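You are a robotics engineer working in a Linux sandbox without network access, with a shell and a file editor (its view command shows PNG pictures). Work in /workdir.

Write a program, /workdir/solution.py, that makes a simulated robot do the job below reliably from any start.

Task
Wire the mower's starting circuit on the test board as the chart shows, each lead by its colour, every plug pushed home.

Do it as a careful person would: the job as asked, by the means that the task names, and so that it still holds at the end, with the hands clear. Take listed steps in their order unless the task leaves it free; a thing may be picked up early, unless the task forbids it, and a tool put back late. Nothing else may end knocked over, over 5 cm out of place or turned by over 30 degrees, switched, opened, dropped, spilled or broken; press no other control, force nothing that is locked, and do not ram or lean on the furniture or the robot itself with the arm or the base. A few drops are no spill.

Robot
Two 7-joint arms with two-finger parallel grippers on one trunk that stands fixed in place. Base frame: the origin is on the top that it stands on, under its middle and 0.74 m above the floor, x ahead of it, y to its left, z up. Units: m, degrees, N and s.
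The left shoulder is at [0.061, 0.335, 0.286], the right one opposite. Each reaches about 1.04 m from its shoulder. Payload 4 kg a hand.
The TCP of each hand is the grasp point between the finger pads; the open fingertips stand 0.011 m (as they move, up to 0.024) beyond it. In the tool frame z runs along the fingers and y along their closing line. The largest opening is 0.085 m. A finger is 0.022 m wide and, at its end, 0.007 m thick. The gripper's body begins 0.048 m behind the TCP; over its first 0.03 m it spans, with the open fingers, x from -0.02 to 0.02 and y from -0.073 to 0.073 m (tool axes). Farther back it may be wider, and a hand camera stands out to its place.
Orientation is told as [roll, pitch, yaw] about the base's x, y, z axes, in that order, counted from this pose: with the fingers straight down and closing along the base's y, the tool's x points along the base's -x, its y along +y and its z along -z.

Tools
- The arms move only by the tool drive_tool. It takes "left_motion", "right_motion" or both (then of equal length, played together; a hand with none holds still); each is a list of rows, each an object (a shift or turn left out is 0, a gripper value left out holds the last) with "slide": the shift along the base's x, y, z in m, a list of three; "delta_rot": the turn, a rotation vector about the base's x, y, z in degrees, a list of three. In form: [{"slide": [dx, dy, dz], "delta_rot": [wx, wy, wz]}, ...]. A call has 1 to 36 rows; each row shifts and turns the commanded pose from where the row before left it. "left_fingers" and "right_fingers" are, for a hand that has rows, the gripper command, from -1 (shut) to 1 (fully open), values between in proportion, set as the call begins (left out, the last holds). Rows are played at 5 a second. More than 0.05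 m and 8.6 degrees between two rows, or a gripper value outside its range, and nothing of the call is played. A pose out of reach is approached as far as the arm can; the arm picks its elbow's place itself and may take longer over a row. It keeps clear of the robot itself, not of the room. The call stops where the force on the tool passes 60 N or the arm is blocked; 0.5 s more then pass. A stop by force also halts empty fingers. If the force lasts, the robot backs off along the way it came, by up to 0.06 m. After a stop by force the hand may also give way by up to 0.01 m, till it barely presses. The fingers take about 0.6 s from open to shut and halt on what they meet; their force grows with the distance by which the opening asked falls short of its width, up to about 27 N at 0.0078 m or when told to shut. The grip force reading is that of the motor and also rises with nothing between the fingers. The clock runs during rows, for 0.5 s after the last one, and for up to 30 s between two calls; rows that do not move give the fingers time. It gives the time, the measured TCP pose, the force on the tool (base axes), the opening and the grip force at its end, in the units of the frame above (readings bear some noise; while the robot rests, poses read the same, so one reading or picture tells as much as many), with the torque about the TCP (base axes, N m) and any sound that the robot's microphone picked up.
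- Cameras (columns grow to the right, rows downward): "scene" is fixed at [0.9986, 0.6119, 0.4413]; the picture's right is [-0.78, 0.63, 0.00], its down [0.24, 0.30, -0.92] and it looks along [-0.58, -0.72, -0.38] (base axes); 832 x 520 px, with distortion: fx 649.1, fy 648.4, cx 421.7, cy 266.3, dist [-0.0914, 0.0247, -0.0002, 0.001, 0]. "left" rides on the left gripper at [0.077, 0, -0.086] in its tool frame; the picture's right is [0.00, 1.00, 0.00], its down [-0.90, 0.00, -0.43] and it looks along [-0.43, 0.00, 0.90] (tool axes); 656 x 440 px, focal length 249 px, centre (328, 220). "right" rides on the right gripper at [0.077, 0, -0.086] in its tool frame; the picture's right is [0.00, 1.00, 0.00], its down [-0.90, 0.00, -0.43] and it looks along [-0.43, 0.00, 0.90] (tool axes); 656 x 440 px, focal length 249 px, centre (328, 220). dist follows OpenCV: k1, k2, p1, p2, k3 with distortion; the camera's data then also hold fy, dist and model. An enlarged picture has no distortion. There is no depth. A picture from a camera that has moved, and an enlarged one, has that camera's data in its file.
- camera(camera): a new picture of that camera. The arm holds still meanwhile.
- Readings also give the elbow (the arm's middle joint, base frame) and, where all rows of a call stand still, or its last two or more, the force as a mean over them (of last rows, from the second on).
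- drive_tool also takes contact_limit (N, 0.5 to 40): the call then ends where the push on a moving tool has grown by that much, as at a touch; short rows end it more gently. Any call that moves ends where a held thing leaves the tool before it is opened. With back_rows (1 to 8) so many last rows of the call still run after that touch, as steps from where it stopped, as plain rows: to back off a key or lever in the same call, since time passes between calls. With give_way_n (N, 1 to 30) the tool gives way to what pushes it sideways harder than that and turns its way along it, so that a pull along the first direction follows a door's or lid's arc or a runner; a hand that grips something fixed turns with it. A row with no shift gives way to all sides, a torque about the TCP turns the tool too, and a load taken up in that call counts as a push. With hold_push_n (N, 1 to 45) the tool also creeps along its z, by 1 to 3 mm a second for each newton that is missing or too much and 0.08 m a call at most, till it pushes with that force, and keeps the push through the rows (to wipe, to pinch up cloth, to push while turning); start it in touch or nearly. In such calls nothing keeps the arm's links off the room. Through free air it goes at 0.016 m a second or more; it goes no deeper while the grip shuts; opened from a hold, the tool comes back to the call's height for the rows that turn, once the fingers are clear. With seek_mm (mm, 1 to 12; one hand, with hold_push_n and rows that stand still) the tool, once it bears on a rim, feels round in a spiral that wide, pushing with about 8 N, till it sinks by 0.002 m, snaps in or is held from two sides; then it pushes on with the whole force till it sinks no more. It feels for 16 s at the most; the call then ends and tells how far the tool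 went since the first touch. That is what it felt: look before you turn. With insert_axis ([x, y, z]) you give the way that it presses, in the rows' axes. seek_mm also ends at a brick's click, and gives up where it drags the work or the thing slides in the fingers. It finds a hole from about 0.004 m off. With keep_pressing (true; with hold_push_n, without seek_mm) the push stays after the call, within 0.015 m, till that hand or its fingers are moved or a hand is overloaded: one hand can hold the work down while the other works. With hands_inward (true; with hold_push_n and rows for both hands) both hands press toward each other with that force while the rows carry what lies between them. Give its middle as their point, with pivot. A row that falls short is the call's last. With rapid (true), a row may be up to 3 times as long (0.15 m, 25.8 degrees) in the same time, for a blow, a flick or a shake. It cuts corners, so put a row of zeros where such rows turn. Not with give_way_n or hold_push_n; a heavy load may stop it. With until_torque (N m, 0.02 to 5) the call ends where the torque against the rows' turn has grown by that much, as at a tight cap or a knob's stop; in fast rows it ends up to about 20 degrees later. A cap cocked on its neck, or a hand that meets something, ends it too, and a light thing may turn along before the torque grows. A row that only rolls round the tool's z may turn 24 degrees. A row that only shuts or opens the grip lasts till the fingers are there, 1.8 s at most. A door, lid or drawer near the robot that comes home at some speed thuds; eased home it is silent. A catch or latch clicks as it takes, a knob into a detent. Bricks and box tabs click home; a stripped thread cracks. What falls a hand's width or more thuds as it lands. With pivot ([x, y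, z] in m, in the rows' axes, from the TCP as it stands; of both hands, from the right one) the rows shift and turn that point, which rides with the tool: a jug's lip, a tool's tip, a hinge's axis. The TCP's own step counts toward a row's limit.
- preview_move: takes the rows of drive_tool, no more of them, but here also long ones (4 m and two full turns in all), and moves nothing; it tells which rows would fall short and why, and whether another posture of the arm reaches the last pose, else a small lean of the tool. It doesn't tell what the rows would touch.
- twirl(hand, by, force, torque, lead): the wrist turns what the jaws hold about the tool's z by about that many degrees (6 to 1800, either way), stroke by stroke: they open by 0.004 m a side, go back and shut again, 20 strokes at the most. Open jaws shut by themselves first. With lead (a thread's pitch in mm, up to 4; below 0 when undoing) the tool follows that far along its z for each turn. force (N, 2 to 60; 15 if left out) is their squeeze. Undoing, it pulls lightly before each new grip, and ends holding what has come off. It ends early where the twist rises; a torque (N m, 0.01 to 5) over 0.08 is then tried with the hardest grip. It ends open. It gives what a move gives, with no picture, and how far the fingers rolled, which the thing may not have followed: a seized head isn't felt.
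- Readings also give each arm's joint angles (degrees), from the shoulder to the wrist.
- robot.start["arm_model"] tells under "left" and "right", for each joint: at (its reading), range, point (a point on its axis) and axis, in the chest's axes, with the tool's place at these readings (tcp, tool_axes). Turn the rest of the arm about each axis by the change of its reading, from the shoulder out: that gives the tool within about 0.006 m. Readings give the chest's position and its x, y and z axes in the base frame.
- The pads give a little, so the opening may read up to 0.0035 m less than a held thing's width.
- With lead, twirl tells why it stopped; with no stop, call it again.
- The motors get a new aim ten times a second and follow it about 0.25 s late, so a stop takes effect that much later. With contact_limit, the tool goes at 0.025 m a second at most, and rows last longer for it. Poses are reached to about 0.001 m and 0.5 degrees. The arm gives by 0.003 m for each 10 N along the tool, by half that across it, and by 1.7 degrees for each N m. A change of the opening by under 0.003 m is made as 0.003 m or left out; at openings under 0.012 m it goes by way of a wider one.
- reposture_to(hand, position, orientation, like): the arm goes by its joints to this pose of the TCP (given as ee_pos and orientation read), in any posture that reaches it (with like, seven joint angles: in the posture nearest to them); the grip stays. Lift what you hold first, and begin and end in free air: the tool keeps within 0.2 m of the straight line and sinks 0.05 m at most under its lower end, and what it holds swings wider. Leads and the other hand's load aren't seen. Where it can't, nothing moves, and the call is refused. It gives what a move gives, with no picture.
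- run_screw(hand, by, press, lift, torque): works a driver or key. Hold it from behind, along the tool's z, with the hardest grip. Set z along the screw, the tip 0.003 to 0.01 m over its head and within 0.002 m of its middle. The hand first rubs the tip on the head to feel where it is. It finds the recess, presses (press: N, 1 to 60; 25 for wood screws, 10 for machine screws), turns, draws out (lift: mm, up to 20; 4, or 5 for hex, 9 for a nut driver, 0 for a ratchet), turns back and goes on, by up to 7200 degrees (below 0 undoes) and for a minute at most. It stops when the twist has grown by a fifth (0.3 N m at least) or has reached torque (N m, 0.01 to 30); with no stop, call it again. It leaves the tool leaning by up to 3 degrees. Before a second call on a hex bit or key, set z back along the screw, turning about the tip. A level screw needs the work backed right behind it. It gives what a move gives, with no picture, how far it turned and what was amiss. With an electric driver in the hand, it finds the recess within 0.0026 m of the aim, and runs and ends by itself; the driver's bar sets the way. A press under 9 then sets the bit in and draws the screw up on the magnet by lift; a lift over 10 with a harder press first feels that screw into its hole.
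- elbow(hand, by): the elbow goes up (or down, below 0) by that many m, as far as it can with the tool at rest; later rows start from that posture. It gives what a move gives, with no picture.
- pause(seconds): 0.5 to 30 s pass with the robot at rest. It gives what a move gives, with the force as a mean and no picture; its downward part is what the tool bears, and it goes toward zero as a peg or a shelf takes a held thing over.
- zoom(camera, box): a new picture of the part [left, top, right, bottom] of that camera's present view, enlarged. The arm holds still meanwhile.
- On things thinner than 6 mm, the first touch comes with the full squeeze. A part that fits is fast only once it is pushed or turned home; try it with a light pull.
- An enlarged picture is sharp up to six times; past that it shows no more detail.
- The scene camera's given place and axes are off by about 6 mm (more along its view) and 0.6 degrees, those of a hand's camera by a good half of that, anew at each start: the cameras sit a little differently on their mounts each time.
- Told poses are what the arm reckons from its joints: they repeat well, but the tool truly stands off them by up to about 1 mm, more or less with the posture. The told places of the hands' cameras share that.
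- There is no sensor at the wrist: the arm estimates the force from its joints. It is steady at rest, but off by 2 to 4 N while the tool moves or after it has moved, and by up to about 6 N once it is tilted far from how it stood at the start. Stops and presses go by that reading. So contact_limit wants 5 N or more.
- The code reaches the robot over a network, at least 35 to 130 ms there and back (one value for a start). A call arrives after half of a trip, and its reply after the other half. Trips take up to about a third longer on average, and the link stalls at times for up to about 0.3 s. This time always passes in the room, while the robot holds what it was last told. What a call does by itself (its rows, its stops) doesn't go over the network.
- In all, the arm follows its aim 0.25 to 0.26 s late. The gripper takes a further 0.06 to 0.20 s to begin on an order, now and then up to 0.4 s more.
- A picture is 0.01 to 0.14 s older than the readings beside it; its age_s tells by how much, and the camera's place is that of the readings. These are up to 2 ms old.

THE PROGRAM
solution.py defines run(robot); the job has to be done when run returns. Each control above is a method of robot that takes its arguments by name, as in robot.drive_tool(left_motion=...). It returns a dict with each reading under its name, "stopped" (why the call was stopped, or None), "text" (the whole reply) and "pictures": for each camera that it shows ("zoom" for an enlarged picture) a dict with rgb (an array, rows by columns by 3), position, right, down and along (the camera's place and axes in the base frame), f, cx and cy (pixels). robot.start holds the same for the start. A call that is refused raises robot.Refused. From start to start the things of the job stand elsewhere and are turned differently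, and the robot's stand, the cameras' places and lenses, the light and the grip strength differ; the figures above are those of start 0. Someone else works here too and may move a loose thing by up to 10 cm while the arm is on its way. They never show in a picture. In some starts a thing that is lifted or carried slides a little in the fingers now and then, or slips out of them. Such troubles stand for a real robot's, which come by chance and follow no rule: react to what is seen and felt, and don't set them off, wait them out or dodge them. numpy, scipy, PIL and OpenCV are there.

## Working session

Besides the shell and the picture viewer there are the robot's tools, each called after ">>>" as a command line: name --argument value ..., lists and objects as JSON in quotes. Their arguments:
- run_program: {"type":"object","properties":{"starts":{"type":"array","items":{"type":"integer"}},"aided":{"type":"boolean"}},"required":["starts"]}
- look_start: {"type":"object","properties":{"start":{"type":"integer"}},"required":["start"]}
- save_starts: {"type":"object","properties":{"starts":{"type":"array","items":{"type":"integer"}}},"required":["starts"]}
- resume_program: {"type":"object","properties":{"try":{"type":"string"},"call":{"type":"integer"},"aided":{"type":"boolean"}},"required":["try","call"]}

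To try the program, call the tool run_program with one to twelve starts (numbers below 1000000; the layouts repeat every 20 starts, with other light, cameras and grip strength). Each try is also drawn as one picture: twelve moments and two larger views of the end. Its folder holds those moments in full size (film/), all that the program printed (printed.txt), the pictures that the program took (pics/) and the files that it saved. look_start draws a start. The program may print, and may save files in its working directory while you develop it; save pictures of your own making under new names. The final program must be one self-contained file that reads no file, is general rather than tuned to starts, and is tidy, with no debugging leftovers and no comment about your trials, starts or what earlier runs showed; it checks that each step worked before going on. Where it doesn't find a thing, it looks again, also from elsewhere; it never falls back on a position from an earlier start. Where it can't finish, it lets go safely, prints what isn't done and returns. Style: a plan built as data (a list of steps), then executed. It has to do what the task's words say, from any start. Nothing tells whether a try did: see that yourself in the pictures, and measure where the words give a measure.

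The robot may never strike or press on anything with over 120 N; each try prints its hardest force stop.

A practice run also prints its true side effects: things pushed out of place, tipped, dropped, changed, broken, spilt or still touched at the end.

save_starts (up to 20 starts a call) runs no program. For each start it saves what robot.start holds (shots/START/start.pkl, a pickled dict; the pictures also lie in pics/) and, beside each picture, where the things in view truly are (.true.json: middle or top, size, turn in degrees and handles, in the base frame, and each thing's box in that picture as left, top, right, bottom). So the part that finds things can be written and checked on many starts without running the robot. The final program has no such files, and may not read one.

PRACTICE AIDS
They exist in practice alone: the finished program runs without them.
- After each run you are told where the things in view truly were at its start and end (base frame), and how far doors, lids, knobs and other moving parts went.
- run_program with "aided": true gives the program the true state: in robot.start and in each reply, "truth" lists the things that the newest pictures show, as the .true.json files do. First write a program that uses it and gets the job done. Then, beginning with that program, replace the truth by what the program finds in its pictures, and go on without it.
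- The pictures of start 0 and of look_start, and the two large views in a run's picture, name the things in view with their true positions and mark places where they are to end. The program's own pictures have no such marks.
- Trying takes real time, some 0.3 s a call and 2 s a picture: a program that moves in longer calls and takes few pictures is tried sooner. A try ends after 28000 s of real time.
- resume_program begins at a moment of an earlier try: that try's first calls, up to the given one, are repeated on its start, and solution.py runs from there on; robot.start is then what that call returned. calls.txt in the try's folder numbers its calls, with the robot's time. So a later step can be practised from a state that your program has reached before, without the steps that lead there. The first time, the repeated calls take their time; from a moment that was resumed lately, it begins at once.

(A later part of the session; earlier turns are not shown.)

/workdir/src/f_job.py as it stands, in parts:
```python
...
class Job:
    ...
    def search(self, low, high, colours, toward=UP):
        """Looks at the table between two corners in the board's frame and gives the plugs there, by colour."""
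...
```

View /workdir/runs/037_start435/film.png

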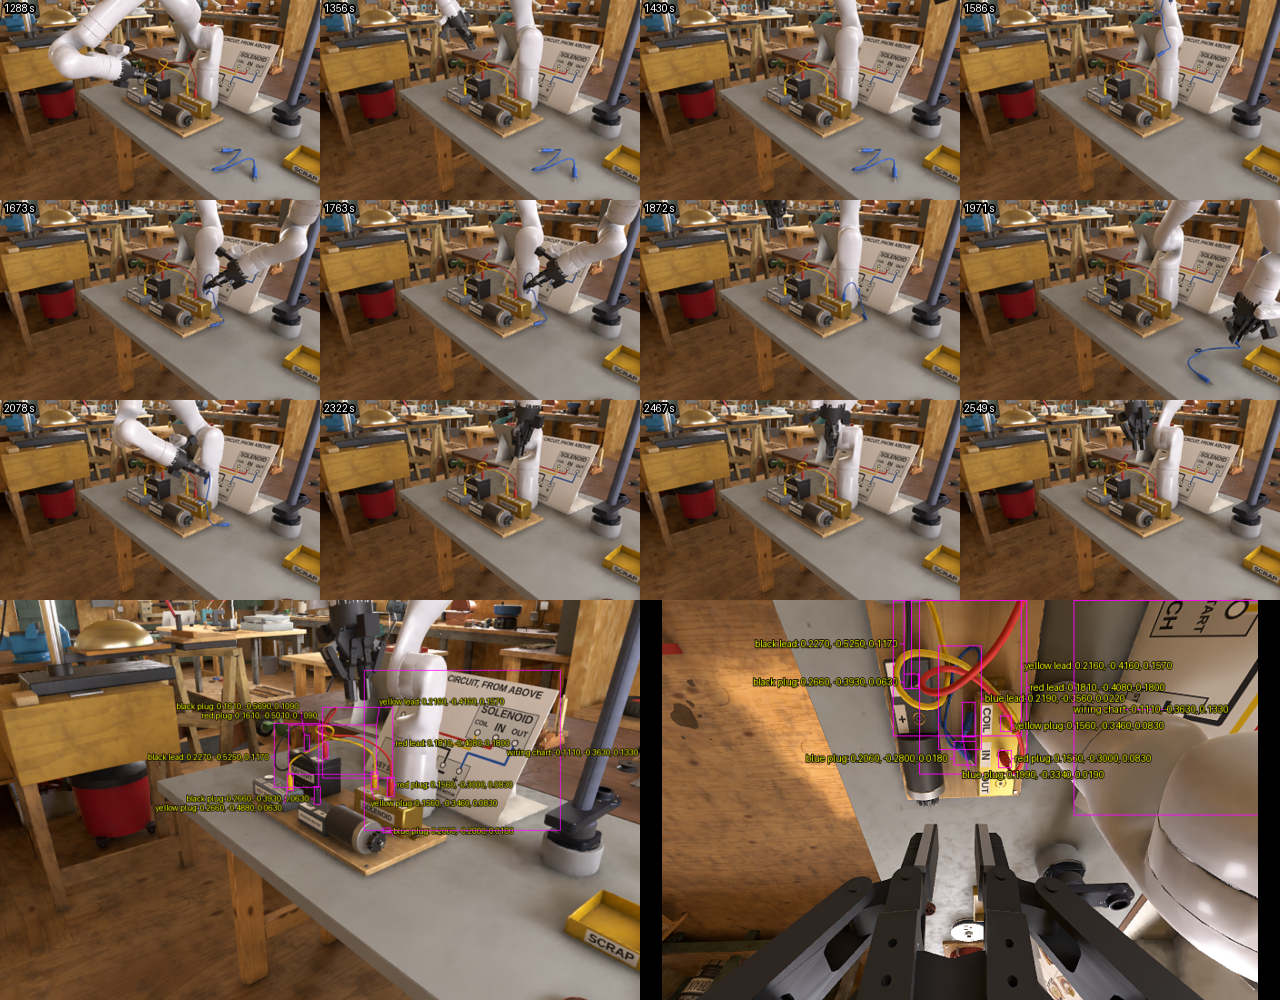

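```bash
cd /workdir; python3 - <<'EOF'
import glob,re,numpy as np
for f in sorted(glob.glob('/workdir/runs/0[12-3]*/notes.txt')):
    L=open(f).read().split('\n'); M=open(f.replace('notes','moves')).read().split('\n')
    for i,l in enumerate(L):
        if 'SEATED solenoid OUT' in l:
            k=max(j for j in range(i) if '] move' in L[j]); m=L[k]
            nxt=[]
            for x in L[i+1:i+12]:
                if '==' in x or '] move' in x or 'TROUBLE' in x: break
                nxt.append(x)
            fd=[x for x in nxt if 'found blue TRUE' in x]
            if not fd: continue
            c0=int(re.match(r'\[(\d+)',[x for x in L[k:i] if 'gap mm' in x][0])[1]); c1=int(re.match(r'\[(\d+)',[x for x in L[k:i] if '] socket' in x][0])[1])
            zs=[eval(re.search(r'\[[^]]*\]',x)[0])[2] for x in M if x and c0<int(x.split()[0])<c1]
            p=eval(re.findall(r'\[[^]]*\]',fd[0])[-1])
            a,b=[eval(x) for x in re.findall(r'\[[^]]*\]',m)[1:]]
            print(f.split('/')[-2], m.split('move')[1][:6], 'rise %3.0f'%(1000*(max(zs)-zs[-1])), 'dist %.3f'%np.hypot(p[0]+.057,p[1]-.145), p[:2], 'sweep' if any('swept' in x for x in L[k:i]) else '     ', a[3],'->',b[3],b[5:7])
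EOF
```

```text
017_start201  right rise  38 dist 0.084 [-0.052, 0.229]       -66.0 -> -30.0 [23.0, 180.0]
017_start205  left  rise  38 dist 0.154 [0.01, 0.284]       -10.0 -> 45.0 [15.0, 180.0]
017_start207  left  rise  37 dist 0.126 [0.048, 0.215]       39.0 -> 45.0 [23.0, 180.0]
017_start208  left  rise  73 dist 0.079 [-0.058, 0.224]       44.0 -> 30.0 [23.0, 180.0]
017_start210  left  rise  31 dist 0.150 [0.031, 0.267]       -15.0 -> 15.0 [41.0, 0.0]
017_start214  left  rise  37 dist 0.137 [-0.062, 0.282]       35.0 -> 45.0 [15.0, 180.0]
017_start215  left  rise  34 dist 0.102 [-0.011, 0.236]       29.0 -> 30.0 [23.0, 180.0]
017_start217  left  rise  40 dist 0.138 [-0.024, 0.279]       12.0 -> 45.0 [15.0, 180.0]
019_start305  left  rise  39 dist 0.156 [0.007, 0.287]       -12.0 -> 30.0 [15.0, 180.0]
019_start305  left  rise  39 dist 0.183 [-0.167, 0.291]       16.0 -> 15.0 [23.0, 180.0]
019_start306  left  rise  38 dist 0.160 [0.015, 0.288]       -4.0 -> 30.0 [15.0, 180.0]
019_start310  left  rise  33 dist 0.146 [0.029, 0.263]       -15.0 -> 15.0 [41.0, 0.0]
023_start400  right rise  39 dist 0.134 [0.011, 0.26]       -5.0 -> -30.0 [23.0, 180.0]
023_start401  right rise  38 dist 0.149 [0.005, 0.281]       -3.0 -> -15.0 [30.0, 180.0]
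023_start403  right rise  37 dist 0.155 [0.013, 0.283]       -11.0 -> -15.0 [30.0, 180.0]
023_start407  left  rise  35 dist 0.167 [0.031, 0.287]       40.0 -> 30.0 [30.0, 180.0]
023_start409  left  rise  37 dist 0.114 [-0.018, 0.252]       81.0 -> 30.0 [30.0, 180.0]
023_start412  right rise  35 dist 0.134 [-0.002, 0.267]       127.0 -> 150.0 [48.0, 0.0]
025_start413  right rise  39 dist 0.084 [-0.055, 0.229]       -7.0 -> -15.0 [23.0, 180.0]
025_start414  left  rise  77 dist 0.189 [0.131, 0.129]       162.0 -> 45.0 [30.0, 180.0]
025_start415  left  rise  40 dist 0.088 [-0.019, 0.224]       37.0 -> 45.0 [15.0, 180.0]
025_start415  left  rise  79 dist 0.102 [-0.01, 0.235]       42.0 -> 45.0 [23.0, 180.0]
025_start418  left  rise  37 dist 0.135 [0.015, 0.259]       -9.0 -> -0.0 [30.0, 180.0]
025_start419  left  rise  38 dist 0.111 [-0.01, 0.246]       22.0 -> 30.0 [23.0, 180.0]
028_start414  left  rise  77 dist 0.182 [0.125, 0.139]       161.0 -> 45.0 [30.0, 180.0]
033_start435  left  rise  39 dist 0.079 [-0.028, 0.219]       38.0 -> 45.0 [15.0, 180.0]
033_start435  left  rise  35 dist 0.151 [0.074, 0.221]       4.0 -> -0.0 [37.0, 180.0]
033_start435  left  rise  32 dist 0.096 [0.008, 0.216] sweep -156.0 -> -225.0 [48.0, 0.0]
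033_start438  left  rise  37 dist 0.121 [-0.001, 0.252]       -9.0 -> 0.0 [30.0, 180.0]
033_start503  right rise  36 dist 0.152 [0.01, 0.281]       -12.0 -> -15.0 [30.0, 180.0]
033_start507  left  rise  77 dist 0.094 [-0.101, 0.228]       76.0 -> 45.0 [30.0, 180.0]
037_start435  left  rise  35 dist 0.094 [0.004, 0.217] sweep 38.0 -> 0.0 [48.0, 0.0]
```

```bash
cd /workdir; sed -n 1,248p src/b_vision2.py
```

```text
# ---- the table and the plugs -----------------------------------------------------------------

Plug = namedtuple("Plug", "score middle axis")  # the axis points to the pin


def likeness(rgb, colour):
    """How much each pixel looks like a lead of this colour; only differences between pixels mean anything."""
    red, green, blue = np.moveaxis(np.log(rgb + 8), -1, 0)
    return {"red": red - np.maximum(green, blue), "yellow": np.minimum(red, green) - blue,
            "blue": blue - np.maximum(red, green - 0.4), "black": -np.maximum(red, np.maximum(green, blue))}[colour]


def cord_evidence(view, colour, points, slack):
    """How plainly the picture shows a cord of this colour, which isn't black, within slack of each point."""
    scale = view.scale(points.reshape(-1, 3).mean(0))
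    shrink = min(2500 / scale, 1)
    own = np.maximum(likeness(cv2.resize(blurred(view.rgb, 0.6 / shrink), None, fx=shrink, fy=shrink), colour), 0.2)

    def disc(width):
        return cv2.getStructuringElement(cv2.MORPH_ELLIPSE, (2 * round(width / 2 * shrink * scale) + 1,) * 2)

    thin = cv2.morphologyEx(own, cv2.MORPH_OPEN, disc(0.0024)) - cv2.morphologyEx(own, cv2.MORPH_OPEN, disc(0.0085))
    return view.sample(cv2.dilate(thin, disc(2 * slack)), view.project(points) * shrink)


def raster(board, low, high, step):
    """Points where a plug's axis would lie, on the table or the board, between two corners in the
    board's frame; rows go along x, columns along y."""
    xs, ys = np.arange(low[0], high[0], step), np.arange(low[1], high[1], step)
    points = grid(xs, ys, [PLUG_RADIUS])
    for least, greatest, _ in BOARD_BOXES:
        points[box_distance(points[:, :2], least[:2], greatest[:2]) < 0, 2] = greatest[2] + PLUG_RADIUS
    return placed(board, points).reshape(len(xs), len(ys), 3)


def plug_evidence(image):
    """For a plug lying at each pixel with its pin down the rows: how well all its parts show, up to 1. A pixel is
    a millimetre; the layers are log red, green and blue, the likeness to the plug's colour and its lead over others."""
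    def at(layer, along, aside=0):
        return np.roll(layer, (-along, -aside), (0, 1))

    def mean(layer, first, last, width=1):
        return at(cv2.blur(layer, (width, last - first + 1)), (first + last + 1) // 2)

    def best(layer, width, length=1):
        return cv2.dilate(layer, np.ones((length, width)))

    def sides(layer, aside):
        return (at(layer, 0, aside) + at(layer, 0, -aside)) / 2

    def some(amount, scale):
        return np.tanh(np.maximum(amount, 0) / scale)

    def ridge(layer, aside):
        return layer - np.maximum(at(layer, 0, aside), at(layer, 0, -aside))

    def step(along, aside):
        return some(np.sqrt(sum((at(layer, along, aside) - at(layer, -along, -aside)) ** 2 for layer in image[:3])), 0.5)

    red, own, purity = image[0], image[3], image[4]
    metal = some(np.maximum(ridge(red, 3), 0.5 * ridge(-red, 3)), 0.25)
    cord, edge = some(ridge(own, 5), 0.2), step(0, 1)
    flank, body = best(mean(edge, -10, 13), 3), mean(own, -10, 13, 3)
    parts = [  # weight, evidence
        (4, mean(metal, 18, 26)),  # the pin
        (2, some(mean(own, 10, 14) - mean(own, 18, 23), 0.5)),
        (3, 1 - mean(best(metal, 3), 33, 39)),  # nothing beyond its tip
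        (6, 1 - sides(mean(edge, 20, 30), 6)),  # nothing beside it
        (5, at(best(mean(step(1, 0), 0, 0, 11), 1, 3), 15)),  # the body's face
        (2, some(mean(best(own, 7), 11, 14) - sides(mean(own, 18, 22, 3), 5), 0.3)),
        (4, np.sqrt(at(flank, 0, 6) * at(flank, 0, -6))),  # its flanks
        (2, some(best(body, 9) - sides(body, 11), 0.4)),  # its colour
        (5, some(mean(purity, -10, 13, 7) - 0.3, 0.4)),
        (4, best(mean(cord, -30, -22), 5)),  # the cord
        (4, mean(best(cord, 13), -44, -32))]
    return np.exp(sum(weight * np.log(0.1 + 0.9 * evidence) for weight, evidence in parts) / 20)


def spot_plugs(view, colour, points, allowed, count):
    """Plugs that seem to lie at the allowed points of a millimetre raster, the best first."""
    rgb = blurred(view.sample(blurred(view.rgb, max(0.3, 0.0004 * view.scale(points.mean((0, 1))))), view.project(points)), 0.5)
    foreign = np.max([likeness(rgb, name) for name in COLOURS if name not in (colour, "black")], 0)
    own = likeness(rgb, colour)
    layers = [*np.moveaxis(np.log(rgb + 12), -1, 0), own, 1.5 - 2 * foreign if colour == "black" else own - foreign]
    size, side = rgb.shape[1::-1], int(np.hypot(*rgb.shape[:2]))
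    scores, yaws = np.zeros(rgb.shape[:2], np.float32), np.zeros(rgb.shape[:2])
    for yaw in range(0, 360, 6):
        turn = cv2.getRotationMatrix2D(np.divide(size, 2), -yaw, 1)
        turn[:, 2] += np.subtract(side, size) / 2
        image = [cv2.warpAffine(layer, turn, (side, side), borderMode=cv2.BORDER_REPLICATE) for layer in layers]
        score = cv2.warpAffine(plug_evidence(image), turn, size, flags=cv2.INTER_LINEAR | cv2.WARP_INVERSE_MAP)
        yaws[score > scores], scores = yaw * DEG, np.maximum(score, scores)
    rows = np.dstack([points, yaws + bearing(points[1, 0] - points[0, 0]), scores * (allowed & view.shows(points))]).reshape(-1, 5)
    return [Plug(row[4], row[:3], heading(row[3])) for row in best_apart(rows, rows[:, 4], count, 0.011)]


def plug_outline(slant):
    """Points on the outline of a plug whose axis makes an angle of this cosine with the line of sight, as rows:
    along the axis, aside, toward the eye, the outward normal's share along and aside, and whether it is coloured."""
    rows = [(along, PLUG_RADIUS, 0, 0, 1, 1) for along in (-0.0105, -0.0088, -0.0055, -0.0025, *np.arange(0.001, 0.0145, 0.0019))]
    rows += [(along, 0.004 + (along + 0.013) * 0.156, 0, 0, 1, 1) for along in (-0.0145, -0.0162, -0.018, -0.0198)]
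    rows += [(along, 0.0017, 0, 0, 1, 0) for along in (0.0175, 0.0195, 0.0215, 0.0235, 0.0255)]
    for end, along, radius, angles in ((1, PLUG_FACE, 0.0059, (25, 42, 55, 66)), (-1, -0.0123, 0.0057, (20, 33))):
        for angle in np.radians(angles):
            rows.append((along, radius * np.cos(angle), end * np.sign(slant) * radius * np.sin(angle),
                         end * np.sin(angle), abs(slant) * np.cos(angle), 1))
    rows += [(PLUG_TIP - 0.0003, 0.0004, 0.0006 * np.sign(slant), 1, 0, 0)]
    rows = np.array(rows)
    lengthwise = np.sqrt(1 - slant ** 2)  # what lies before or behind the body doesn't stand out
    seen_at, bulge = rows[:, 0] * lengthwise, abs(slant) * np.sqrt(np.maximum(PLUG_RADIUS ** 2 - rows[:, 1] ** 2, 0))
    rows = rows[(rows[:, 1] > 0.0041) | (rows[:, 3] != 0) | (seen_at > PLUG_FACE * lengthwise + bulge + 0.0005)
                | (seen_at < -0.012 * lengthwise - bulge)]
    return np.concatenate([rows, rows * [1, -1, 1, 1, -1, 1]]).T


class PlugImage:
    """Tells how plugs of one colour, in poses near the expected one, fit the edges in a picture."""

    def __init__(self, view, colour, expected):
        self.view, self.outline = view, plug_outline(unit(expected.middle - view.eye) @ expected.axis)
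        self.scale = view.scale(expected.middle)
        self.image, self.blurs = np.dstack([np.log(view.rgb + 12), likeness(view.rgb, colour)]), {}

    def edges(self, middles, axes):
        """The pixels on the plugs' outlines and the outward normals there."""
        view, (along, aside, toward, ahead, outward, _) = self.view, self.outline[..., None]
        side = unit(np.cross(axes, middles - view.eye))[:, None]
        points = middles[:, None] + along * axes[:, None] + aside * side + toward * np.cross(axes[:, None], side)
        pixels = view.project(points)
        sideways = unit(view.project(points + 1e-3 * side) - pixels)
        forward = unit(view.project(points + 1e-3 * axes[:, None]) - pixels)
        return pixels, unit(ahead * forward + outward * sideways)

    def contrast(self, pixels, normals, reach):
        """How much the picture looks like the plug's edge at these pixels, across reach pixels to each side."""
        if reach not in self.blurs:
            self.blurs[reach] = blurred(self.image, 0.6 * reach)
        inner, outer = (self.view.sample(self.blurs[reach], pixels + side * reach * normals) for side in (-1, 1))
        edge = np.linalg.norm((inner - outer)[..., :3], axis=-1) / np.sqrt(3)
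        return np.where(self.outline[5], (inner - outer)[..., 3] + 0.3 * edge, 2 * edge) * self.view.inside(pixels, reach)

    def scores(self, middles, axes, probe):
        """Scores up to 1 from the contrast across the outlines, taken probe metres to each side."""
        contrast = self.contrast(*self.edges(middles, axes), round(max(probe * self.scale, 1.0), 1))
        return (contrast / (np.abs(contrast) + 0.35)).mean(-1)

    def trace(self, middle, axis):
        """Where the edges near this plug's outline lie exactly: pixels, normals and how far to trust each."""
        pixels, normals = (part[0] for part in self.edges(middle[None], axis[None]))
        offsets = np.linspace(-1, 1, 41)[:, None] * max(2.5, 0.0005 * self.scale)
        contrast = self.contrast(pixels + offsets[..., None] * normals, normals, 1.2)
        peak, height = contrast.argmax(0), contrast.max(0)
        weight = np.maximum(contrast - 0.6 * height, 0) * (np.abs(offsets - offsets[peak, 0]) < 2)
        offset = (weight * offsets).sum(0) / (weight.sum(0) + 1e-9)
        trust = np.clip(height / 0.3 - 0.3, 0, 1) * (peak > 0) * (peak < 40)
        return pixels + offset[:, None] * normals, normals, trust


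def fit_plug(views, colour, expected, frame, spread):
    """The plug near the expected one that fits the pictures best, with a score up to 1. spread tells how
    far it may be off: along the frame's three axes, and turned toward its second and third."""
    images, random = [PlugImage(view, colour, expected) for view in views], np.random.default_rng(0)
    mean, cover = np.zeros(5), np.eye(5)

    def plugs(x):
        x = np.atleast_2d(x) * spread
        return expected.middle + x[:, :3] @ frame.T, unit(expected.axis + x[:, 3:] @ frame[:, 1:].T)

    def sunk(x):
        """How many millimetres the plugs would reach into the table."""
        middles, axes = plugs(x)
        return 1000 * np.maximum(PLUG_RADIUS - 0.001 + 0.013 * np.abs(axes[:, 2]) - middles[:, 2], 0)

    def scores(x, probe):
        return np.mean([image.scores(*plugs(x), probe) for image in images], 0) - 0.005 * sunk(x) ** 2

    def residuals(x):
        misses = np.concatenate([((image.edges(*plugs(x))[0][0] - pixels) * normals).sum(-1) * trust / 0.8
                                 for image, (pixels, normals, trust) in zip(images, traces)])
        return np.r_[x, sunk(x), misses / (1 + misses ** 2) ** 0.35]

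    for probe in np.repeat([0.0012, 0.0005], 4):
        tries = random.multivariate_normal(mean, cover, 400)
        elite = tries[np.argsort(0.004 * (tries ** 2).sum(1) - scores(tries, probe))[:32]]
        mean, cover = elite.mean(0), 1.5 * np.cov(elite.T) + 0.1 * cover
    for _ in range(2):
        traces = [image.trace(*(part[0] for part in plugs(mean))) for image in images]
        mean = least_squares(residuals, mean, max_nfev=12).x
    return Plug(scores(mean, 0.0006)[0], *(part[0] for part in plugs(mean)))


PLUG_RINGS = np.array([  # circles round a plug: how far along it, radius, and how surely an edge shows there or doesn't
    (0.015, 0.0059, 2), (-0.001, 0.006, 0.7), (-0.004, 0.006, 0.7), (-0.007, 0.006, 0.7), (-0.012, 0.006, 1.5),
    (-0.013, 0.005, 1), (-0.013, 0.004, 1), (-0.021, 0.0027, 1), (-0.021, 0.002, 0.5), (0.003, 0.006, -1),
    (0.007, 0.006, -1), (0.011, 0.006, -1), (-0.0098, 0.006, -1), (-0.0157, 0.0036, -1), (-0.0183, 0.0031, -1)])


def fit_held(view, colour, expected, side):
    """The plug between fingers that close along side, as its rings show near the expected one; with a score,
    which is over 1 for a clear fit."""
    image, random = np.dstack([np.log(view.rgb + 12), likeness(view.rgb, colour)]), np.random.default_rng(0)
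    near = np.cross(expected.axis, side)
    near *= np.sign(near @ (view.eye - expected.middle))
    sight = unit(np.cross(side, np.cross(expected.middle - view.eye, side)))
    frame, arc = np.array([sight, np.cross(side, sight), side]), np.radians(np.linspace(-54, 54, 15))[:, None]
    (along, radius, weights), scale = PLUG_RINGS.T[..., None, None], view.scale(expected.middle)
    onward = view.project(expected.middle + 0.01 * expected.axis) - view.project(expected.middle)

    def plugs(x):
        """Middles, axes and directions to the near side, for shifts along the frame and turns in the fingers."""
        cos, sin = np.cos(x[:, 3:]), np.sin(x[:, 3:])
        return expected.middle + x[:, :3] @ frame, cos * expected.axis + sin * near, cos * near - sin * expected.axis

    def merits(x, blur):
        middles, axes, nears = (part[:, None, None] for part in plugs(x))
        pixels = view.project(middles + along * axes + radius * (np.cos(arc) * nears + np.sin(arc) * side))
        normals = unit(np.gradient(pixels, axis=2))[..., ::-1] * [-1, 1]
        normals *= np.sign(normals[0, 0, 7] @ onward)
        smooth = blurred(image, max(0.7, blur * scale))
        slopes = sum(view.sample(cv2.Sobel(smooth, -1, 1 - k, k), pixels) * normals[..., k, None] for k in (0, 1))
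        slopes = slopes.reshape(len(x), -1, 3, 5, 4).mean(3) * max(0.7, blur * scale) / 6
        edges, face = np.linalg.norm(slopes[..., :3], axis=-1), -slopes[:, 0, :, 3] * (colour != "black")
        return ((edges / (edges + 0.03) * weights[..., 0]).sum((1, 2)) / 15 + 0.3 * (face / (np.abs(face) + 0.03)).mean(1)
                - 0.03 * np.log1p((x / [0.0015, 0.0025, 0.0008, 6 * DEG]) ** 2).sum(1))

    tries, finds = grid([0], span(0.006, 0.0002), [0], span(18 * DEG, 0.75 * DEG)), []
    for row in best_apart(np.c_[tries[:, 1], 0.018 * tries[:, 3], tries], merits(tries, 0.00017), 6, 0.0007):
        x = row[2:]
        for size, blur in ((1, 0.00014), (0.6, 0.0001), (0.4, 0.00007), (0.2, 0.00007)):
            others = np.r_[[x], x + size * random.normal(size=(250, 4)) * [0.002, 0.0002, 0.0005, 0.8 * DEG]]
            merit = merits(others, blur)
            x = others[merit.argmax()]
        finds.append((merit.max(), *x))
    score, *x = max(finds)
    return Plug(score, *(part[0] for part in plugs(np.array([x]))[:2]))


def spot_near(view, colour, board, place, reach, count):
    """Plugs that seem to lie within reach of the place, the best first."""
    near = relative(board, place)[:2]
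    points = raster(board, near - reach - 0.046, near + reach + 0.046, 0.001)
    return spot_plugs(view, colour, points, np.linalg.norm((points - place)[..., :2], axis=-1) < reach, count)


def plug_ends(plug):
    return plug.middle + np.outer([-0.022, PLUG_TIP], plug.axis)
```

```bash
cd /workdir; ls; wc -l src/*.py; cat build.py; cat resume.txt
```

```text
build.py
pics
resume.txt
runs
shots
solution.py
src
start0
w
   176 src/a_model.py
   320 src/b_vision.py
   297 src/b_vision2.py
   173 src/c_arm.py
   249 src/d_rig.py
   273 src/e_plan.py
   330 src/e_touch.py
   438 src/f_job.py
    41 src/g_run.py
   221 src/z_dev.py
  2518 total
import glob,sys,re
files=sorted(glob.glob('/workdir/src/[a-y]*.py'))
dev=len(sys.argv)>1 and sys.argv[1]=='dev'
if dev: files.append('/workdir/src/z_dev.py')
text=''.join(open(f).read() for f in files)
if not dev:
    text=''.join(l for l in text.splitlines(True) if not re.match(r'\s*(note|dev_\w+)\(',l))
    assert not re.search(r'\bnote\(|\bdev_',text)
open('/workdir/solution.py','w').write(text)
compile(text,'s','exec')
/workdir/runs/033_start435/state_691.pkl
```

```bash
cd /workdir; cat src/f_job.py src/g_run.py
```

```text
# ---------------------------------------------------------------------------------------------
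# The job
# ---------------------------------------------------------------------------------------------

AREAS = [  # where plugs are sought, as corners in the board's frame: left, right, middle, far left, far right
    ((-0.2, 0.17), (0.25, 0.52)), ((-0.2, -0.52), (0.25, -0.17)), ((-0.2, -0.2), (0.25, 0.2)),
    ((-0.2, 0.5), (0.25, 0.74)), ((-0.2, -0.74), (0.25, -0.5))]
SURE = 0.62  # the least score of a plug in an enlarged picture
CORD_ROOM = 0.068  # how far a cord has to keep from the axis of an arm's column


def distinct(plugs, least):
    """Of the plugs with at least this score, the best one at each place, the surest first."""
    kept = []
    for plug in sorted(plugs, key=lambda plug: -plug.score):
        if plug.score > least and all(np.linalg.norm(plug.middle - better.middle) > 0.01 for better in kept):
            kept.append(plug)
    return kept


class Job:
    """The steps of the job and what they have found out."""

    def __init__(self, robot):
        self.rig = Rig(robot)
        self.room = self.rig.room
        self.stations = []  # what the hands' cameras saw of the labels
        self.wiring = {}  # colour: its two sockets
        self.table = None
        self.sightings = {colour: [] for colour in COLOURS}  # where each lead's loose plugs were last seen
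        self.failures = dict.fromkeys(COLOURS, 0)
        self.layouts = Counter()  # how often each lead has been laid out anew
        self.outcomes = dict.fromkeys(SOCKETS, "gone")  # how each socket's plug stands: "home", "proud", "unsure" or "gone"
        self.blocked = set()  # the sockets where something has kept a plug from going home
        self.inspected = False  # whether nothing has been handled since the plugs were last looked at

    def raise_hands(self):
        for hand in HANDS:
            self.rig.shift(hand, UP * max(0.0, 0.34 - self.rig.pose(hand)[0][2]), step=0.03, opening=OPEN)

    def find_board(self):
        """Guesses from the scene camera where the board is and makes sure of it from above."""
        rig = self.rig
        for attempt in range(2):
            scene = View(rig.call("camera", camera="scene")["pictures"]["scene"])
            for _, guess in guess_board(scene):
                place = placed(guess, grid([-0.13, 0.13], [-0.25, 0.25], [0.05]))
                try:
                    hand = rig.look_at(place, 0.42)
                except Trouble:
                    continue
                board, score = match_board(rig.picture(hand, place, 0.08), guess)
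                note("board", guess, board, score)
                if score > 0.5:
                    self.room.board = board
                    return
            for hand in HANDS:
                rig.park(hand)
        raise Trouble("the board wasn't found")

    def study_chart(self):
        """Finds the chart behind the board and reads which sockets each lead joins."""
        rig, room, seen, rotations = self.rig, self.room, {}, []
        near = np.r_[placed(room.board, [-0.2, 0, 0])[:2], room.board[2]]
        for attempt in range(7):
            places = grid([-0.3, 0, 0.3], [0, 0.15, 0.3])
            if seen:
                unread = [place for name, place in CHART_TERMINALS.items() if name not in seen]
                places = np.r_[places * [0.6, 1], np.resize(unread or places, (27, 2)) + np.tile(span(0.02, 0.02), 9)[:, None]]
            facing = spin(2, near[2]) @ spin(1, 45 * DEG) @ UP
            hand = rig.look_at(placed(near, on_chart(*places.T)), 0.5, toward=facing, unlike=rotations[-2:] if attempt > 1 else [])
            rotations.append(rig.pose(hand)[1])
            chart, score = find_chart(rig.picture(hand), near, (0.12, 0.25), 20 * DEG, 0.005)
            note("chart", near, chart, score)
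            if score < 0.35 and not seen:
                continue
            near = chart if score > 0.35 else near
            view = rig.picture(hand, placed(near, on_chart(*grid([-0.21, 0.21], [0, 0.3]).T)), 0.02)
            near = find_chart(view, near, (0.018, 0.03), 4 * DEG, 0.002)[0]
            seen.update(read_chart(view, near))
            room.chart = near if seen else None
            wiring = {colour: [name for name in seen if seen[name] == colour] for colour in COLOURS}
            note(room.chart, len(seen))
            if all(len(sockets) == 2 for sockets in wiring.values()):
                self.wiring = wiring
                return
        raise Trouble("the chart couldn't be read")

    def calibrate_camera(self, hand):
        """Measures the sockets' labels from several sides, which gives the board's pose and the camera's mount."""
        rig, room, rotations = self.rig, self.room, []
        halves = [[name for name in SOCKETS if SOCKETS[name][1] * side > 0] for side in (1, -1)]
        own = placed(room.board, [SOCKETS[name] for name in halves[HANDS.index(hand)]])
        for side in np.radians([0, 90, 180, 270, 45, 225, 315]):
            rig.look_at(own, 0.23, [hand], unit(heading(side) + 1.7 * UP), rotations[-2:])
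            rotations.append(rig.pose(hand)[1])
            pictures = []
            for names in halves:
                labels = placed(room.board, label_edges(names)[0])
                if rig.lens_shows(hand, labels).mean() > 0.6:
                    view = rig.picture(hand, labels, 0.02)
                    board, score = match_near(view, room.board, names)
                    note("labels", hand, score, board - room.board)
                    if score > 0.5:
                        pictures.append((view, measure_labels(view, board)))
            if pictures:
                self.stations.append((hand, pictures))
            if sum(name == hand for name, _ in self.stations) >= 4:
                board, mounts, _ = calibrate(room.board, rig.mounts, self.stations)
                self.stations = [(name, [(view, measure_labels(view, board, 0.001)) for view, _ in pictures])
                                 for name, pictures in self.stations]
                room.board, rig.mounts, miss = calibrate(board, mounts, self.stations)
                note("calibrated", room.board, rig.mounts, miss)
                if miss < 0.5:
                    return
        raise Trouble(f"the {hand} camera couldn't be calibrated")

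    # ---- finding a lead ----

    def search(self, low, high, colours, toward=UP):
        """Looks at the table between two corners in the board's frame and gives the plugs there, by colour."""
        rig, room, spotted = self.rig, self.room, {colour: [] for colour in colours}
        place = placed(room.board, grid(*np.linspace(low, high, 4).T, [0.0]))
        hand = rig.look_at(place[room.tall_things(place, "left") > 0], 0.38, toward=toward)
        view = rig.picture(hand)
        steep = np.linalg.norm((self.table.points - view.eye)[..., :2], axis=-1) < 1.3 * view.eye[2]
        self.table.update(view, room.in_sight(view, hand, self.table.points) & steep)
        counts = np.ceil(np.subtract(high, low) / 0.25)
        size = np.subtract(high, low) / counts
        for corner in low + size * grid(*map(np.arange, counts)):
            points = raster(room.board, corner - 0.04, corner + size + 0.04, 0.001)
            view = rig.picture(hand, points[::20, ::20].reshape(-1, 3), 0.015)
            allowed = np.zeros(points.shape[:2], bool)
            inner = points[35:-35, 35:-35]
            allowed[35:-35, 35:-35] = room.in_sight(view, hand, inner) & (inner[..., 2] < 0.02)
            for colour in colours:
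                spotted[colour] += spot_plugs(view, colour, points, allowed, 4)
        return {colour: distinct([self.confirm(hand, colour, plug) for plug in distinct(plugs, 0.52)[:4]], SURE)
                for colour, plugs in spotted.items()}

    def confirm(self, hand, colour, plug):
        """The plug that was spotted, as an enlarged picture shows it."""
        view = self.rig.picture(hand, plug.middle, 0.05)
        spotted = spot_near(view, colour, self.room.board, plug.middle, 0.008, 1)[0]
        fitted = fit_plug([view], colour, spotted, spin(2, bearing(spotted.axis)), (0.002, 0.001, 0.0005, 0.08, 0.04))
        dev_found(self, colour, plug, spotted, fitted)
        return fitted._replace(score=spotted.score if fitted.score > 0.2 else 0.0)

    def survey_table(self):
        """Maps the table on both sides of the board and notes where the leads lie."""
        self.table = Table(self.room.board)
        for low, high in AREAS[:2]:
            for colour, plugs in self.search(low, high, COLOURS).items():
                self.sightings[colour] = distinct(self.sightings[colour] + plugs, SURE)[:2]

    def locate(self, colour):
        """The lead's loose plugs, as far as they are found: sought where they were last seen and then all round."""
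        anchors, areas, plugs = [self.room.socket(name) for name in self.seated(colour)], list(AREAS), []
        attempt = self.failures[colour]
        centres = anchors + [plug.middle for plug in self.sightings[colour]]
        if centres:
            centre = relative(self.room.board, np.array(centres))[:, :2].mean(0)
            areas = [area for area in areas if box_distance(centre, *area) < (0.25 if anchors else 1)]
            areas.sort(key=lambda area: box_distance(centre, *area))
        if self.sightings[colour]:
            seen = relative(self.room.board, np.array(centres[len(anchors):]))[:, :2].mean(0)
            areas.insert(0, (seen - 0.12, seen + 0.12))
        for low, high in areas:
            toward = unit(UP + 0.5 * min(attempt, 1) * heading(self.room.board[2] + 2.2 * (attempt - 1)))
            try:
                plugs = distinct(plugs + self.search(low, high, [colour], toward)[colour], SURE)
            except Trouble:
                continue
            ends = anchors or [plug.middle for plug in plugs[:1]]
            plugs = [plug for plug in plugs if np.linalg.norm(plug.middle - ends[0]) < self.length(colour)]
            plugs = plugs[:2 - len(anchors)]
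            if len(plugs + anchors) == 2:
                break
        if not plugs:
            raise Stuck("no loose plug of it was found")
        self.sightings[colour] = plugs
        return plugs

    # ---- wiring ----

    def seated(self, colour):
        return [name for name in self.wiring[colour] if name in self.room.plugged]

    def length(self, colour):
        return np.linalg.norm(np.subtract(*[SOCKETS[name] for name in self.wiring[colour]])) + LEAD_SPARE

    def planner(self, colour, partner):
        return Planner(self.rig, self.table, colour, self.length(colour), partner, min(0.6 * self.failures[colour], 2.5))

    def partner_of(self, colour, socket):
        """The state of the lead's plug in its other socket, if it is there."""
        return next((upright(self.room.socket(name)) for name in self.seated(colour) if name != socket), None)

    @contextmanager
    def grasp(self, move, colour):
        """A hand's work on a plug, which ends with the plug set down and the hand clear, come what may."""
        if move.hand is None:
            raise Stuck("no way was found to handle its plug")
        note("move", move.hand, round(move.cost, 1), dev_state(move.states[GRIPPED]), dev_state(move.states[-1]))
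        grasp, upset, self.inspected = Grasp(self.rig, move, colour), True, False
        try:
            yield grasp
            upset = False
        finally:
            grasp.let_go(upset)

    @contextmanager
    def handling(self, socket):
        """While a hand works on the plug in this socket, that plug doesn't count as being in its way."""
        self.room.plugged.discard(socket)
        try:
            yield
        finally:
            self.record(socket, self.outcomes[socket])

    def record(self, socket, outcome):
        self.outcomes[socket] = outcome
        (self.room.plugged.discard if outcome == "gone" else self.room.plugged.add)(socket)

    def doubt(self, socket):
        self.outcomes[socket] = self.outcomes[socket].replace("home", "unsure")

    def is_done(self, colour):
        return all(self.outcomes[name] == "home" for name in self.wiring[colour])

    def wire(self, colour):
        """Puts both plugs of this lead home in their sockets. Where a plug stays out of reach, it lays the lead out anew."""
        stuck, measured = 0, []
        for _ in range(12):
            dev_checkpoint(self)
            try:
                if self.rig.sounds["pop"]:
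                    self.inspect()
                if self.is_done(colour):
                    return
                known, measured = measured, []
                doubted = [name for name in self.wiring[colour] if self.outcomes[name] in ("proud", "unsure")]
                if doubted:
                    self.mend(colour, doubted[0])
                elif stuck >= 3:
                    self.lay_out(colour, known)
                    stuck = 0
                else:
                    stuck = 0 if self.advance(colour, known or self.locate(colour)) else stuck + 1
            except Askew as trouble:
                note("TROUBLE", trouble)
                measured = distinct([trouble.plug._replace(score=2)] + self.sightings[colour], 0)[:2 - len(self.seated(colour))]
            except Trouble as trouble:
                note("TROUBLE", trouble)
                self.failures[colour] += 1
                stuck = stuck + 1.5 * isinstance(trouble, Stuck) if stuck < 3 else 1.5
                dev_failure(self)
        if not self.is_done(colour):
            raise Trouble("it took too many attempts")

    def tasks(self, colour, plugs):
        """What could be done next: a plug's state, its socket, its planner and the cost of what that leaves to do."""
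        free = [name for name in self.wiring[colour] if name not in self.room.plugged]
        if len(free) == 1:
            return [(state_of(plugs[0]), free[0], self.planner(colour, self.partner_of(colour, free[0])), 0.0)]
        tasks = []
        for plug, mate in zip(plugs, plugs[::-1]):
            for socket, last in (free, free[::-1]):
                later = self.planner(colour, upright(self.room.socket(socket)))
                rest = later.trailing(state_of(mate))
                dragged = np.linalg.norm(rest[:3] - mate.middle)
                gap = box_distance(relative(self.room.board, rest[:3]), *BOARD_BOXES[0][:2])
                cost = min(later.ease(rest, last), 5) + 15 * dragged + 12 * crowding(max(gap - 0.02, 0), 0.05)
                planner = self.planner(colour, None if mate is plug else state_of(mate))
                tasks.append((state_of(plug), socket, planner, cost + planner.chance(1)[0]))
        return sorted(tasks, key=lambda task: task[3])

    def advance(self, colour, plugs):
        """Puts one more plug of the lead into its socket, or lays it where that can be done. Tells which."""
        least, move, socket = np.inf, NO_MOVE, None
        tasks = self.tasks(colour, plugs)
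        for direct, toll, floor in ((True, 0.0, 1.0), (False, 1.0, 4.5)):
            for state, name, planner, later in tasks:
                if later + floor < least:
                    option = planner.to_socket(state, name) if direct else planner.to_spot(state, name)
                    note("   option", name, direct, round(later, 1), round(option.cost, 1), option.hand)
                    if option.cost + later + toll < least:
                        least, move, socket = option.cost + later + toll, option, name if direct else None
        if least > 12 + 6 * self.layouts[colour] and not self.seated(colour):
            self.lay_out(colour, plugs)
            return False
        with self.grasp(move, colour) as grasp:
            grasp.take()
            grasp.carry()
            if socket is None:
                self.lay_down(grasp)
            else:
                self.seat(grasp, socket)
        dev_seated(self, grasp, socket)
        return socket is not None

    def lay_down(self, grasp):
        end = grasp.move.states[-1]
        grasp.lower(end)
        self.sightings[grasp.colour] = [Plug(1, end[:3] - back * heading(end[3]), heading(end[3])) for back in (0, 0.1)]

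    def seat(self, grasp, socket):
        """Plugs the held plug in. Where it won't go home, it is pulled out and the socket is swept of cords;
        where the arm is too weak, it is left for another push."""
        for _ in range(2):
            hole = grasp.enter(socket, socket in self.blocked)
            pose, self.outcomes[socket] = grasp.pose_for(hole + UP * (PLUG_FACE + 0.004), -UP), "proud"
            outcome = grasp.push_home(hole, grasp.push_in(hole))
            dev_scan(grasp, hole)
            if outcome == "gone":
                raise Trouble(f"its plug isn't felt in {socket}")
            if outcome == "home" or grasp.weak:
                return self.record(socket, outcome)
            self.blocked.add(socket)
            grasp.pull_out(hole, pose)
            self.record(socket, "gone")
        raise Trouble(f"its plug doesn't go home in {socket}")

    def mend(self, colour, socket):
        """Feels a plug that may not be home and pushes it again. If that doesn't do, it draws the plug out."""
        planner, hole = self.planner(colour, self.partner_of(colour, socket)), self.room.socket(socket)
        with self.handling(socket), self.grasp(planner.to_standing(socket), colour) as grasp:
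            grasp.reach()
            self.outcomes[socket] = grasp.push_home(hole, self.outcomes[socket] == "unsure") if grasp.feels_plug(hole) else "gone"
        if self.outcomes[socket] == "proud":
            self.blocked.add(socket)
            self.draw_out(colour, socket)

    def draw_out(self, colour, socket):
        """Pulls the plug out of this socket and lays it on the table, with the whole lead if that is loose."""
        state, planner = upright(self.room.socket(socket)), self.planner(colour, self.partner_of(colour, socket))
        with self.handling(socket):
            move = planner.to_spot(state, socket) if planner.anchored else planner.lay_out(state, self.wiring[colour])
            with self.grasp(move, colour) as grasp:
                self.doubt(socket)
                grasp.take()
                self.outcomes[socket] = "gone"
                grasp.carry()
                self.lay_down(grasp)

    def lay_out(self, colour, known):
        """Lifts the whole lead by a plug that can be reached and lays it out on bare table."""
        self.layouts[colour] += 1
        for socket in self.seated(colour):
            return self.draw_out(colour, socket)
        plugs, planner = known or self.locate(colour), self.planner(colour, None)
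        with self.grasp(best_move(planner.lay_out(state_of(plug), self.wiring[colour]) for plug in plugs), colour) as grasp:
            grasp.take()
            grasp.carry()
            self.lay_down(grasp)

    # ---- finishing ----

    def cords_near(self, foot, colours):
        """Looks from all round at an arm's column, and tells which of these cords come near its turning part."""
        rig, room = self.rig, self.room
        front = bearing(min((room.socket(name) - foot for name in SOCKETS), key=np.linalg.norm))
        radius, angle, height = grid(np.arange(0.052, CORD_ROOM, 0.003), span(120 * DEG, 2 * DEG), np.arange(0.13, 0.27, 0.002)).T
        points = foot + radius[:, None] * heading(front + angle) + height[:, None] * UP
        least, sights = np.full((len(colours), len(points)), np.inf), 0
        for side in np.radians([75, 25, -25, -75]):
            facing = foot + CORD_ROOM * heading(front + side + span(1.2, 0.6))[:, None] + np.outer([0.11, 0.17, 0.23], UP)
            try:
                hand = rig.look_at(facing.reshape(-1, 3), 0.28, toward=unit(heading(front + side) + 0.8 * UP))
            except Trouble:
                continue
            view = rig.picture(hand, facing.reshape(-1, 3), 0.03)
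            seen = room.in_sight(view, hand, points)
            least = np.minimum(least, [np.where(seen, cord_evidence(view, colour, points, 0.0015), np.inf) for colour in colours])
            sights = sights + seen
        found = (least > 0.25) & (sights >= 3)
        note("near", {c: (radius[row].min().round(3), int(row.sum()), points[row][0].round(3)) for c, row in zip(colours, found) if row.any()}, (sights >= 3).mean())
        return [colour for colour, row in zip(colours, found) if row.any()]

    def dress(self, hand):
        """Where a cord leans on this arm's column, swings it away by turning its plugs in their sockets."""
        room, foot = self.room, self.rig.arms[hand].shoulder * [1, 1, 0]
        colours = [colour for colour in COLOURS if colour != "black" and self.is_done(colour) and self.length(colour) > sum(
            np.linalg.norm(room.socket(name)[:2] - foot[:2]) - CORD_ROOM + 0.035 for name in self.wiring[colour])]
        for attempt in range(3 * bool(colours and not self.inspected)):
            near = self.cords_near(foot, colours)
            if not near or self.rig.sounds["pop"]:
                return
            for colour in near:
                self.swing(colour, foot, attempt == 1)

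    def swing(self, colour, foot, by_nearer):
        """Twists the lead by one of its plugs so that its cord swings away from this place."""
        room = self.room
        nearer, farther = sorted(self.wiring[colour], key=lambda name: np.linalg.norm(room.socket(name) - foot))
        side = np.cross(room.socket(farther) - room.socket(nearer), foot - room.socket(nearer))[2]
        for socket in (nearer, farther) if by_nearer else (farther, nearer):
            with self.handling(socket):
                move = self.planner(colour, self.partner_of(colour, socket)).to_standing(socket, 0.003, -25 * DEG * np.sign(side))
                note("swing", socket, move.cost)
                if move.cost < 5:
                    with self.grasp(move, colour) as grasp:
                        grasp.reach()
                        return grasp.twist(6)

    def inspect(self):
        """Looks at the plugs in the board from up to three sides, and doubts those that no picture shows in place.
        After a pop that this doesn't account for, it doubts them all."""
        rig, room = self.rig, self.room
        if self.inspected and not rig.sounds["pop"]:
            return
        unseen, popped = {name: colour for colour in COLOURS for name in self.seated(colour)}, rig.sounds.pop("pop", 0)
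        for side in np.radians([0, 40, -40]):
            homes = {name: Plug(0, room.socket(name) + UP * PLUG_FACE, -UP) for name in unseen}
            if homes:
                toward = unit(heading(room.board[2] + side) + 0.7 * UP)
                hand = rig.look_at(np.array([home.middle for home in homes.values()]), 0.33, toward=toward)
            for name, home in homes.items():
                view = rig.picture(hand, plug_ends(home), 0.02)
                plug = fit_plug([view], unseen[name], home, np.eye(3)[:, [2, 0, 1]], (0.003, 0.0007, 0.0007, 0.02, 0.02))
                dev_inspect(self, view, name, unseen[name], home, plug)
                if plug.score > max(0.38, find_socket(view, room.socket(name))[1] + 0.15):
                    del unseen[name]
        for name in room.plugged if popped and not unseen else unseen:
            self.doubt(name)
        self.inspected = True

    def park(self):
        for hand in HANDS:
            self.rig.park(hand)

    def report(self):
        """Prints what isn't done."""
        undone = [colour for colour in COLOURS if not (self.wiring and self.is_done(colour))]
        for colour in undone:
            print(f"Not done: the {colour} lead isn't known to be home in both its sockets.")
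        if not undone:
            print("All four leads are wired as the chart shows.")


# ---------------------------------------------------------------------------------------------
# The plan
# ---------------------------------------------------------------------------------------------

Step = namedtuple("Step", "what action arguments vital", defaults=((), False))
PREPARATION = [
    Step("raise the hands", Job.raise_hands),
    Step("find the board", Job.find_board, vital=True),
    Step("read the chart", Job.study_chart, vital=True),
    *[Step(f"calibrate the {hand} camera", Job.calibrate_camera, (hand,), True) for hand in HANDS],
    Step("survey the table", Job.survey_table, vital=True),
]
ROUND = [  # a step that finds its work done does nothing
    *[Step(f"wire the {colour} lead", Job.wire, (colour,)) for colour in COLOURS],
    *[Step(f"keep the cords off the {hand} arm", Job.dress, (hand,)) for hand in HANDS],
    Step("inspect the plugs", Job.inspect),
]
PLAN = PREPARATION + 3 * ROUND
ENDING = [Step("park the hands", Job.park, vital=True), Step("report", Job.report)]


def perform(job, step):
    """Does the step, a vital one in up to three goes. Tells whether the plan can go on."""
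    for _ in range(3 if step.vital else 1):
        try:
            step.action(job, *step.arguments)
            return True
        except Exception as error:
            print(f"Couldn't {step.what}: {error}")
    return not step.vital


def run(robot):
    job = Job(robot)
    for step in PLAN:
        if not perform(job, step):
            break
    for step in ENDING:
        perform(job, step)
```

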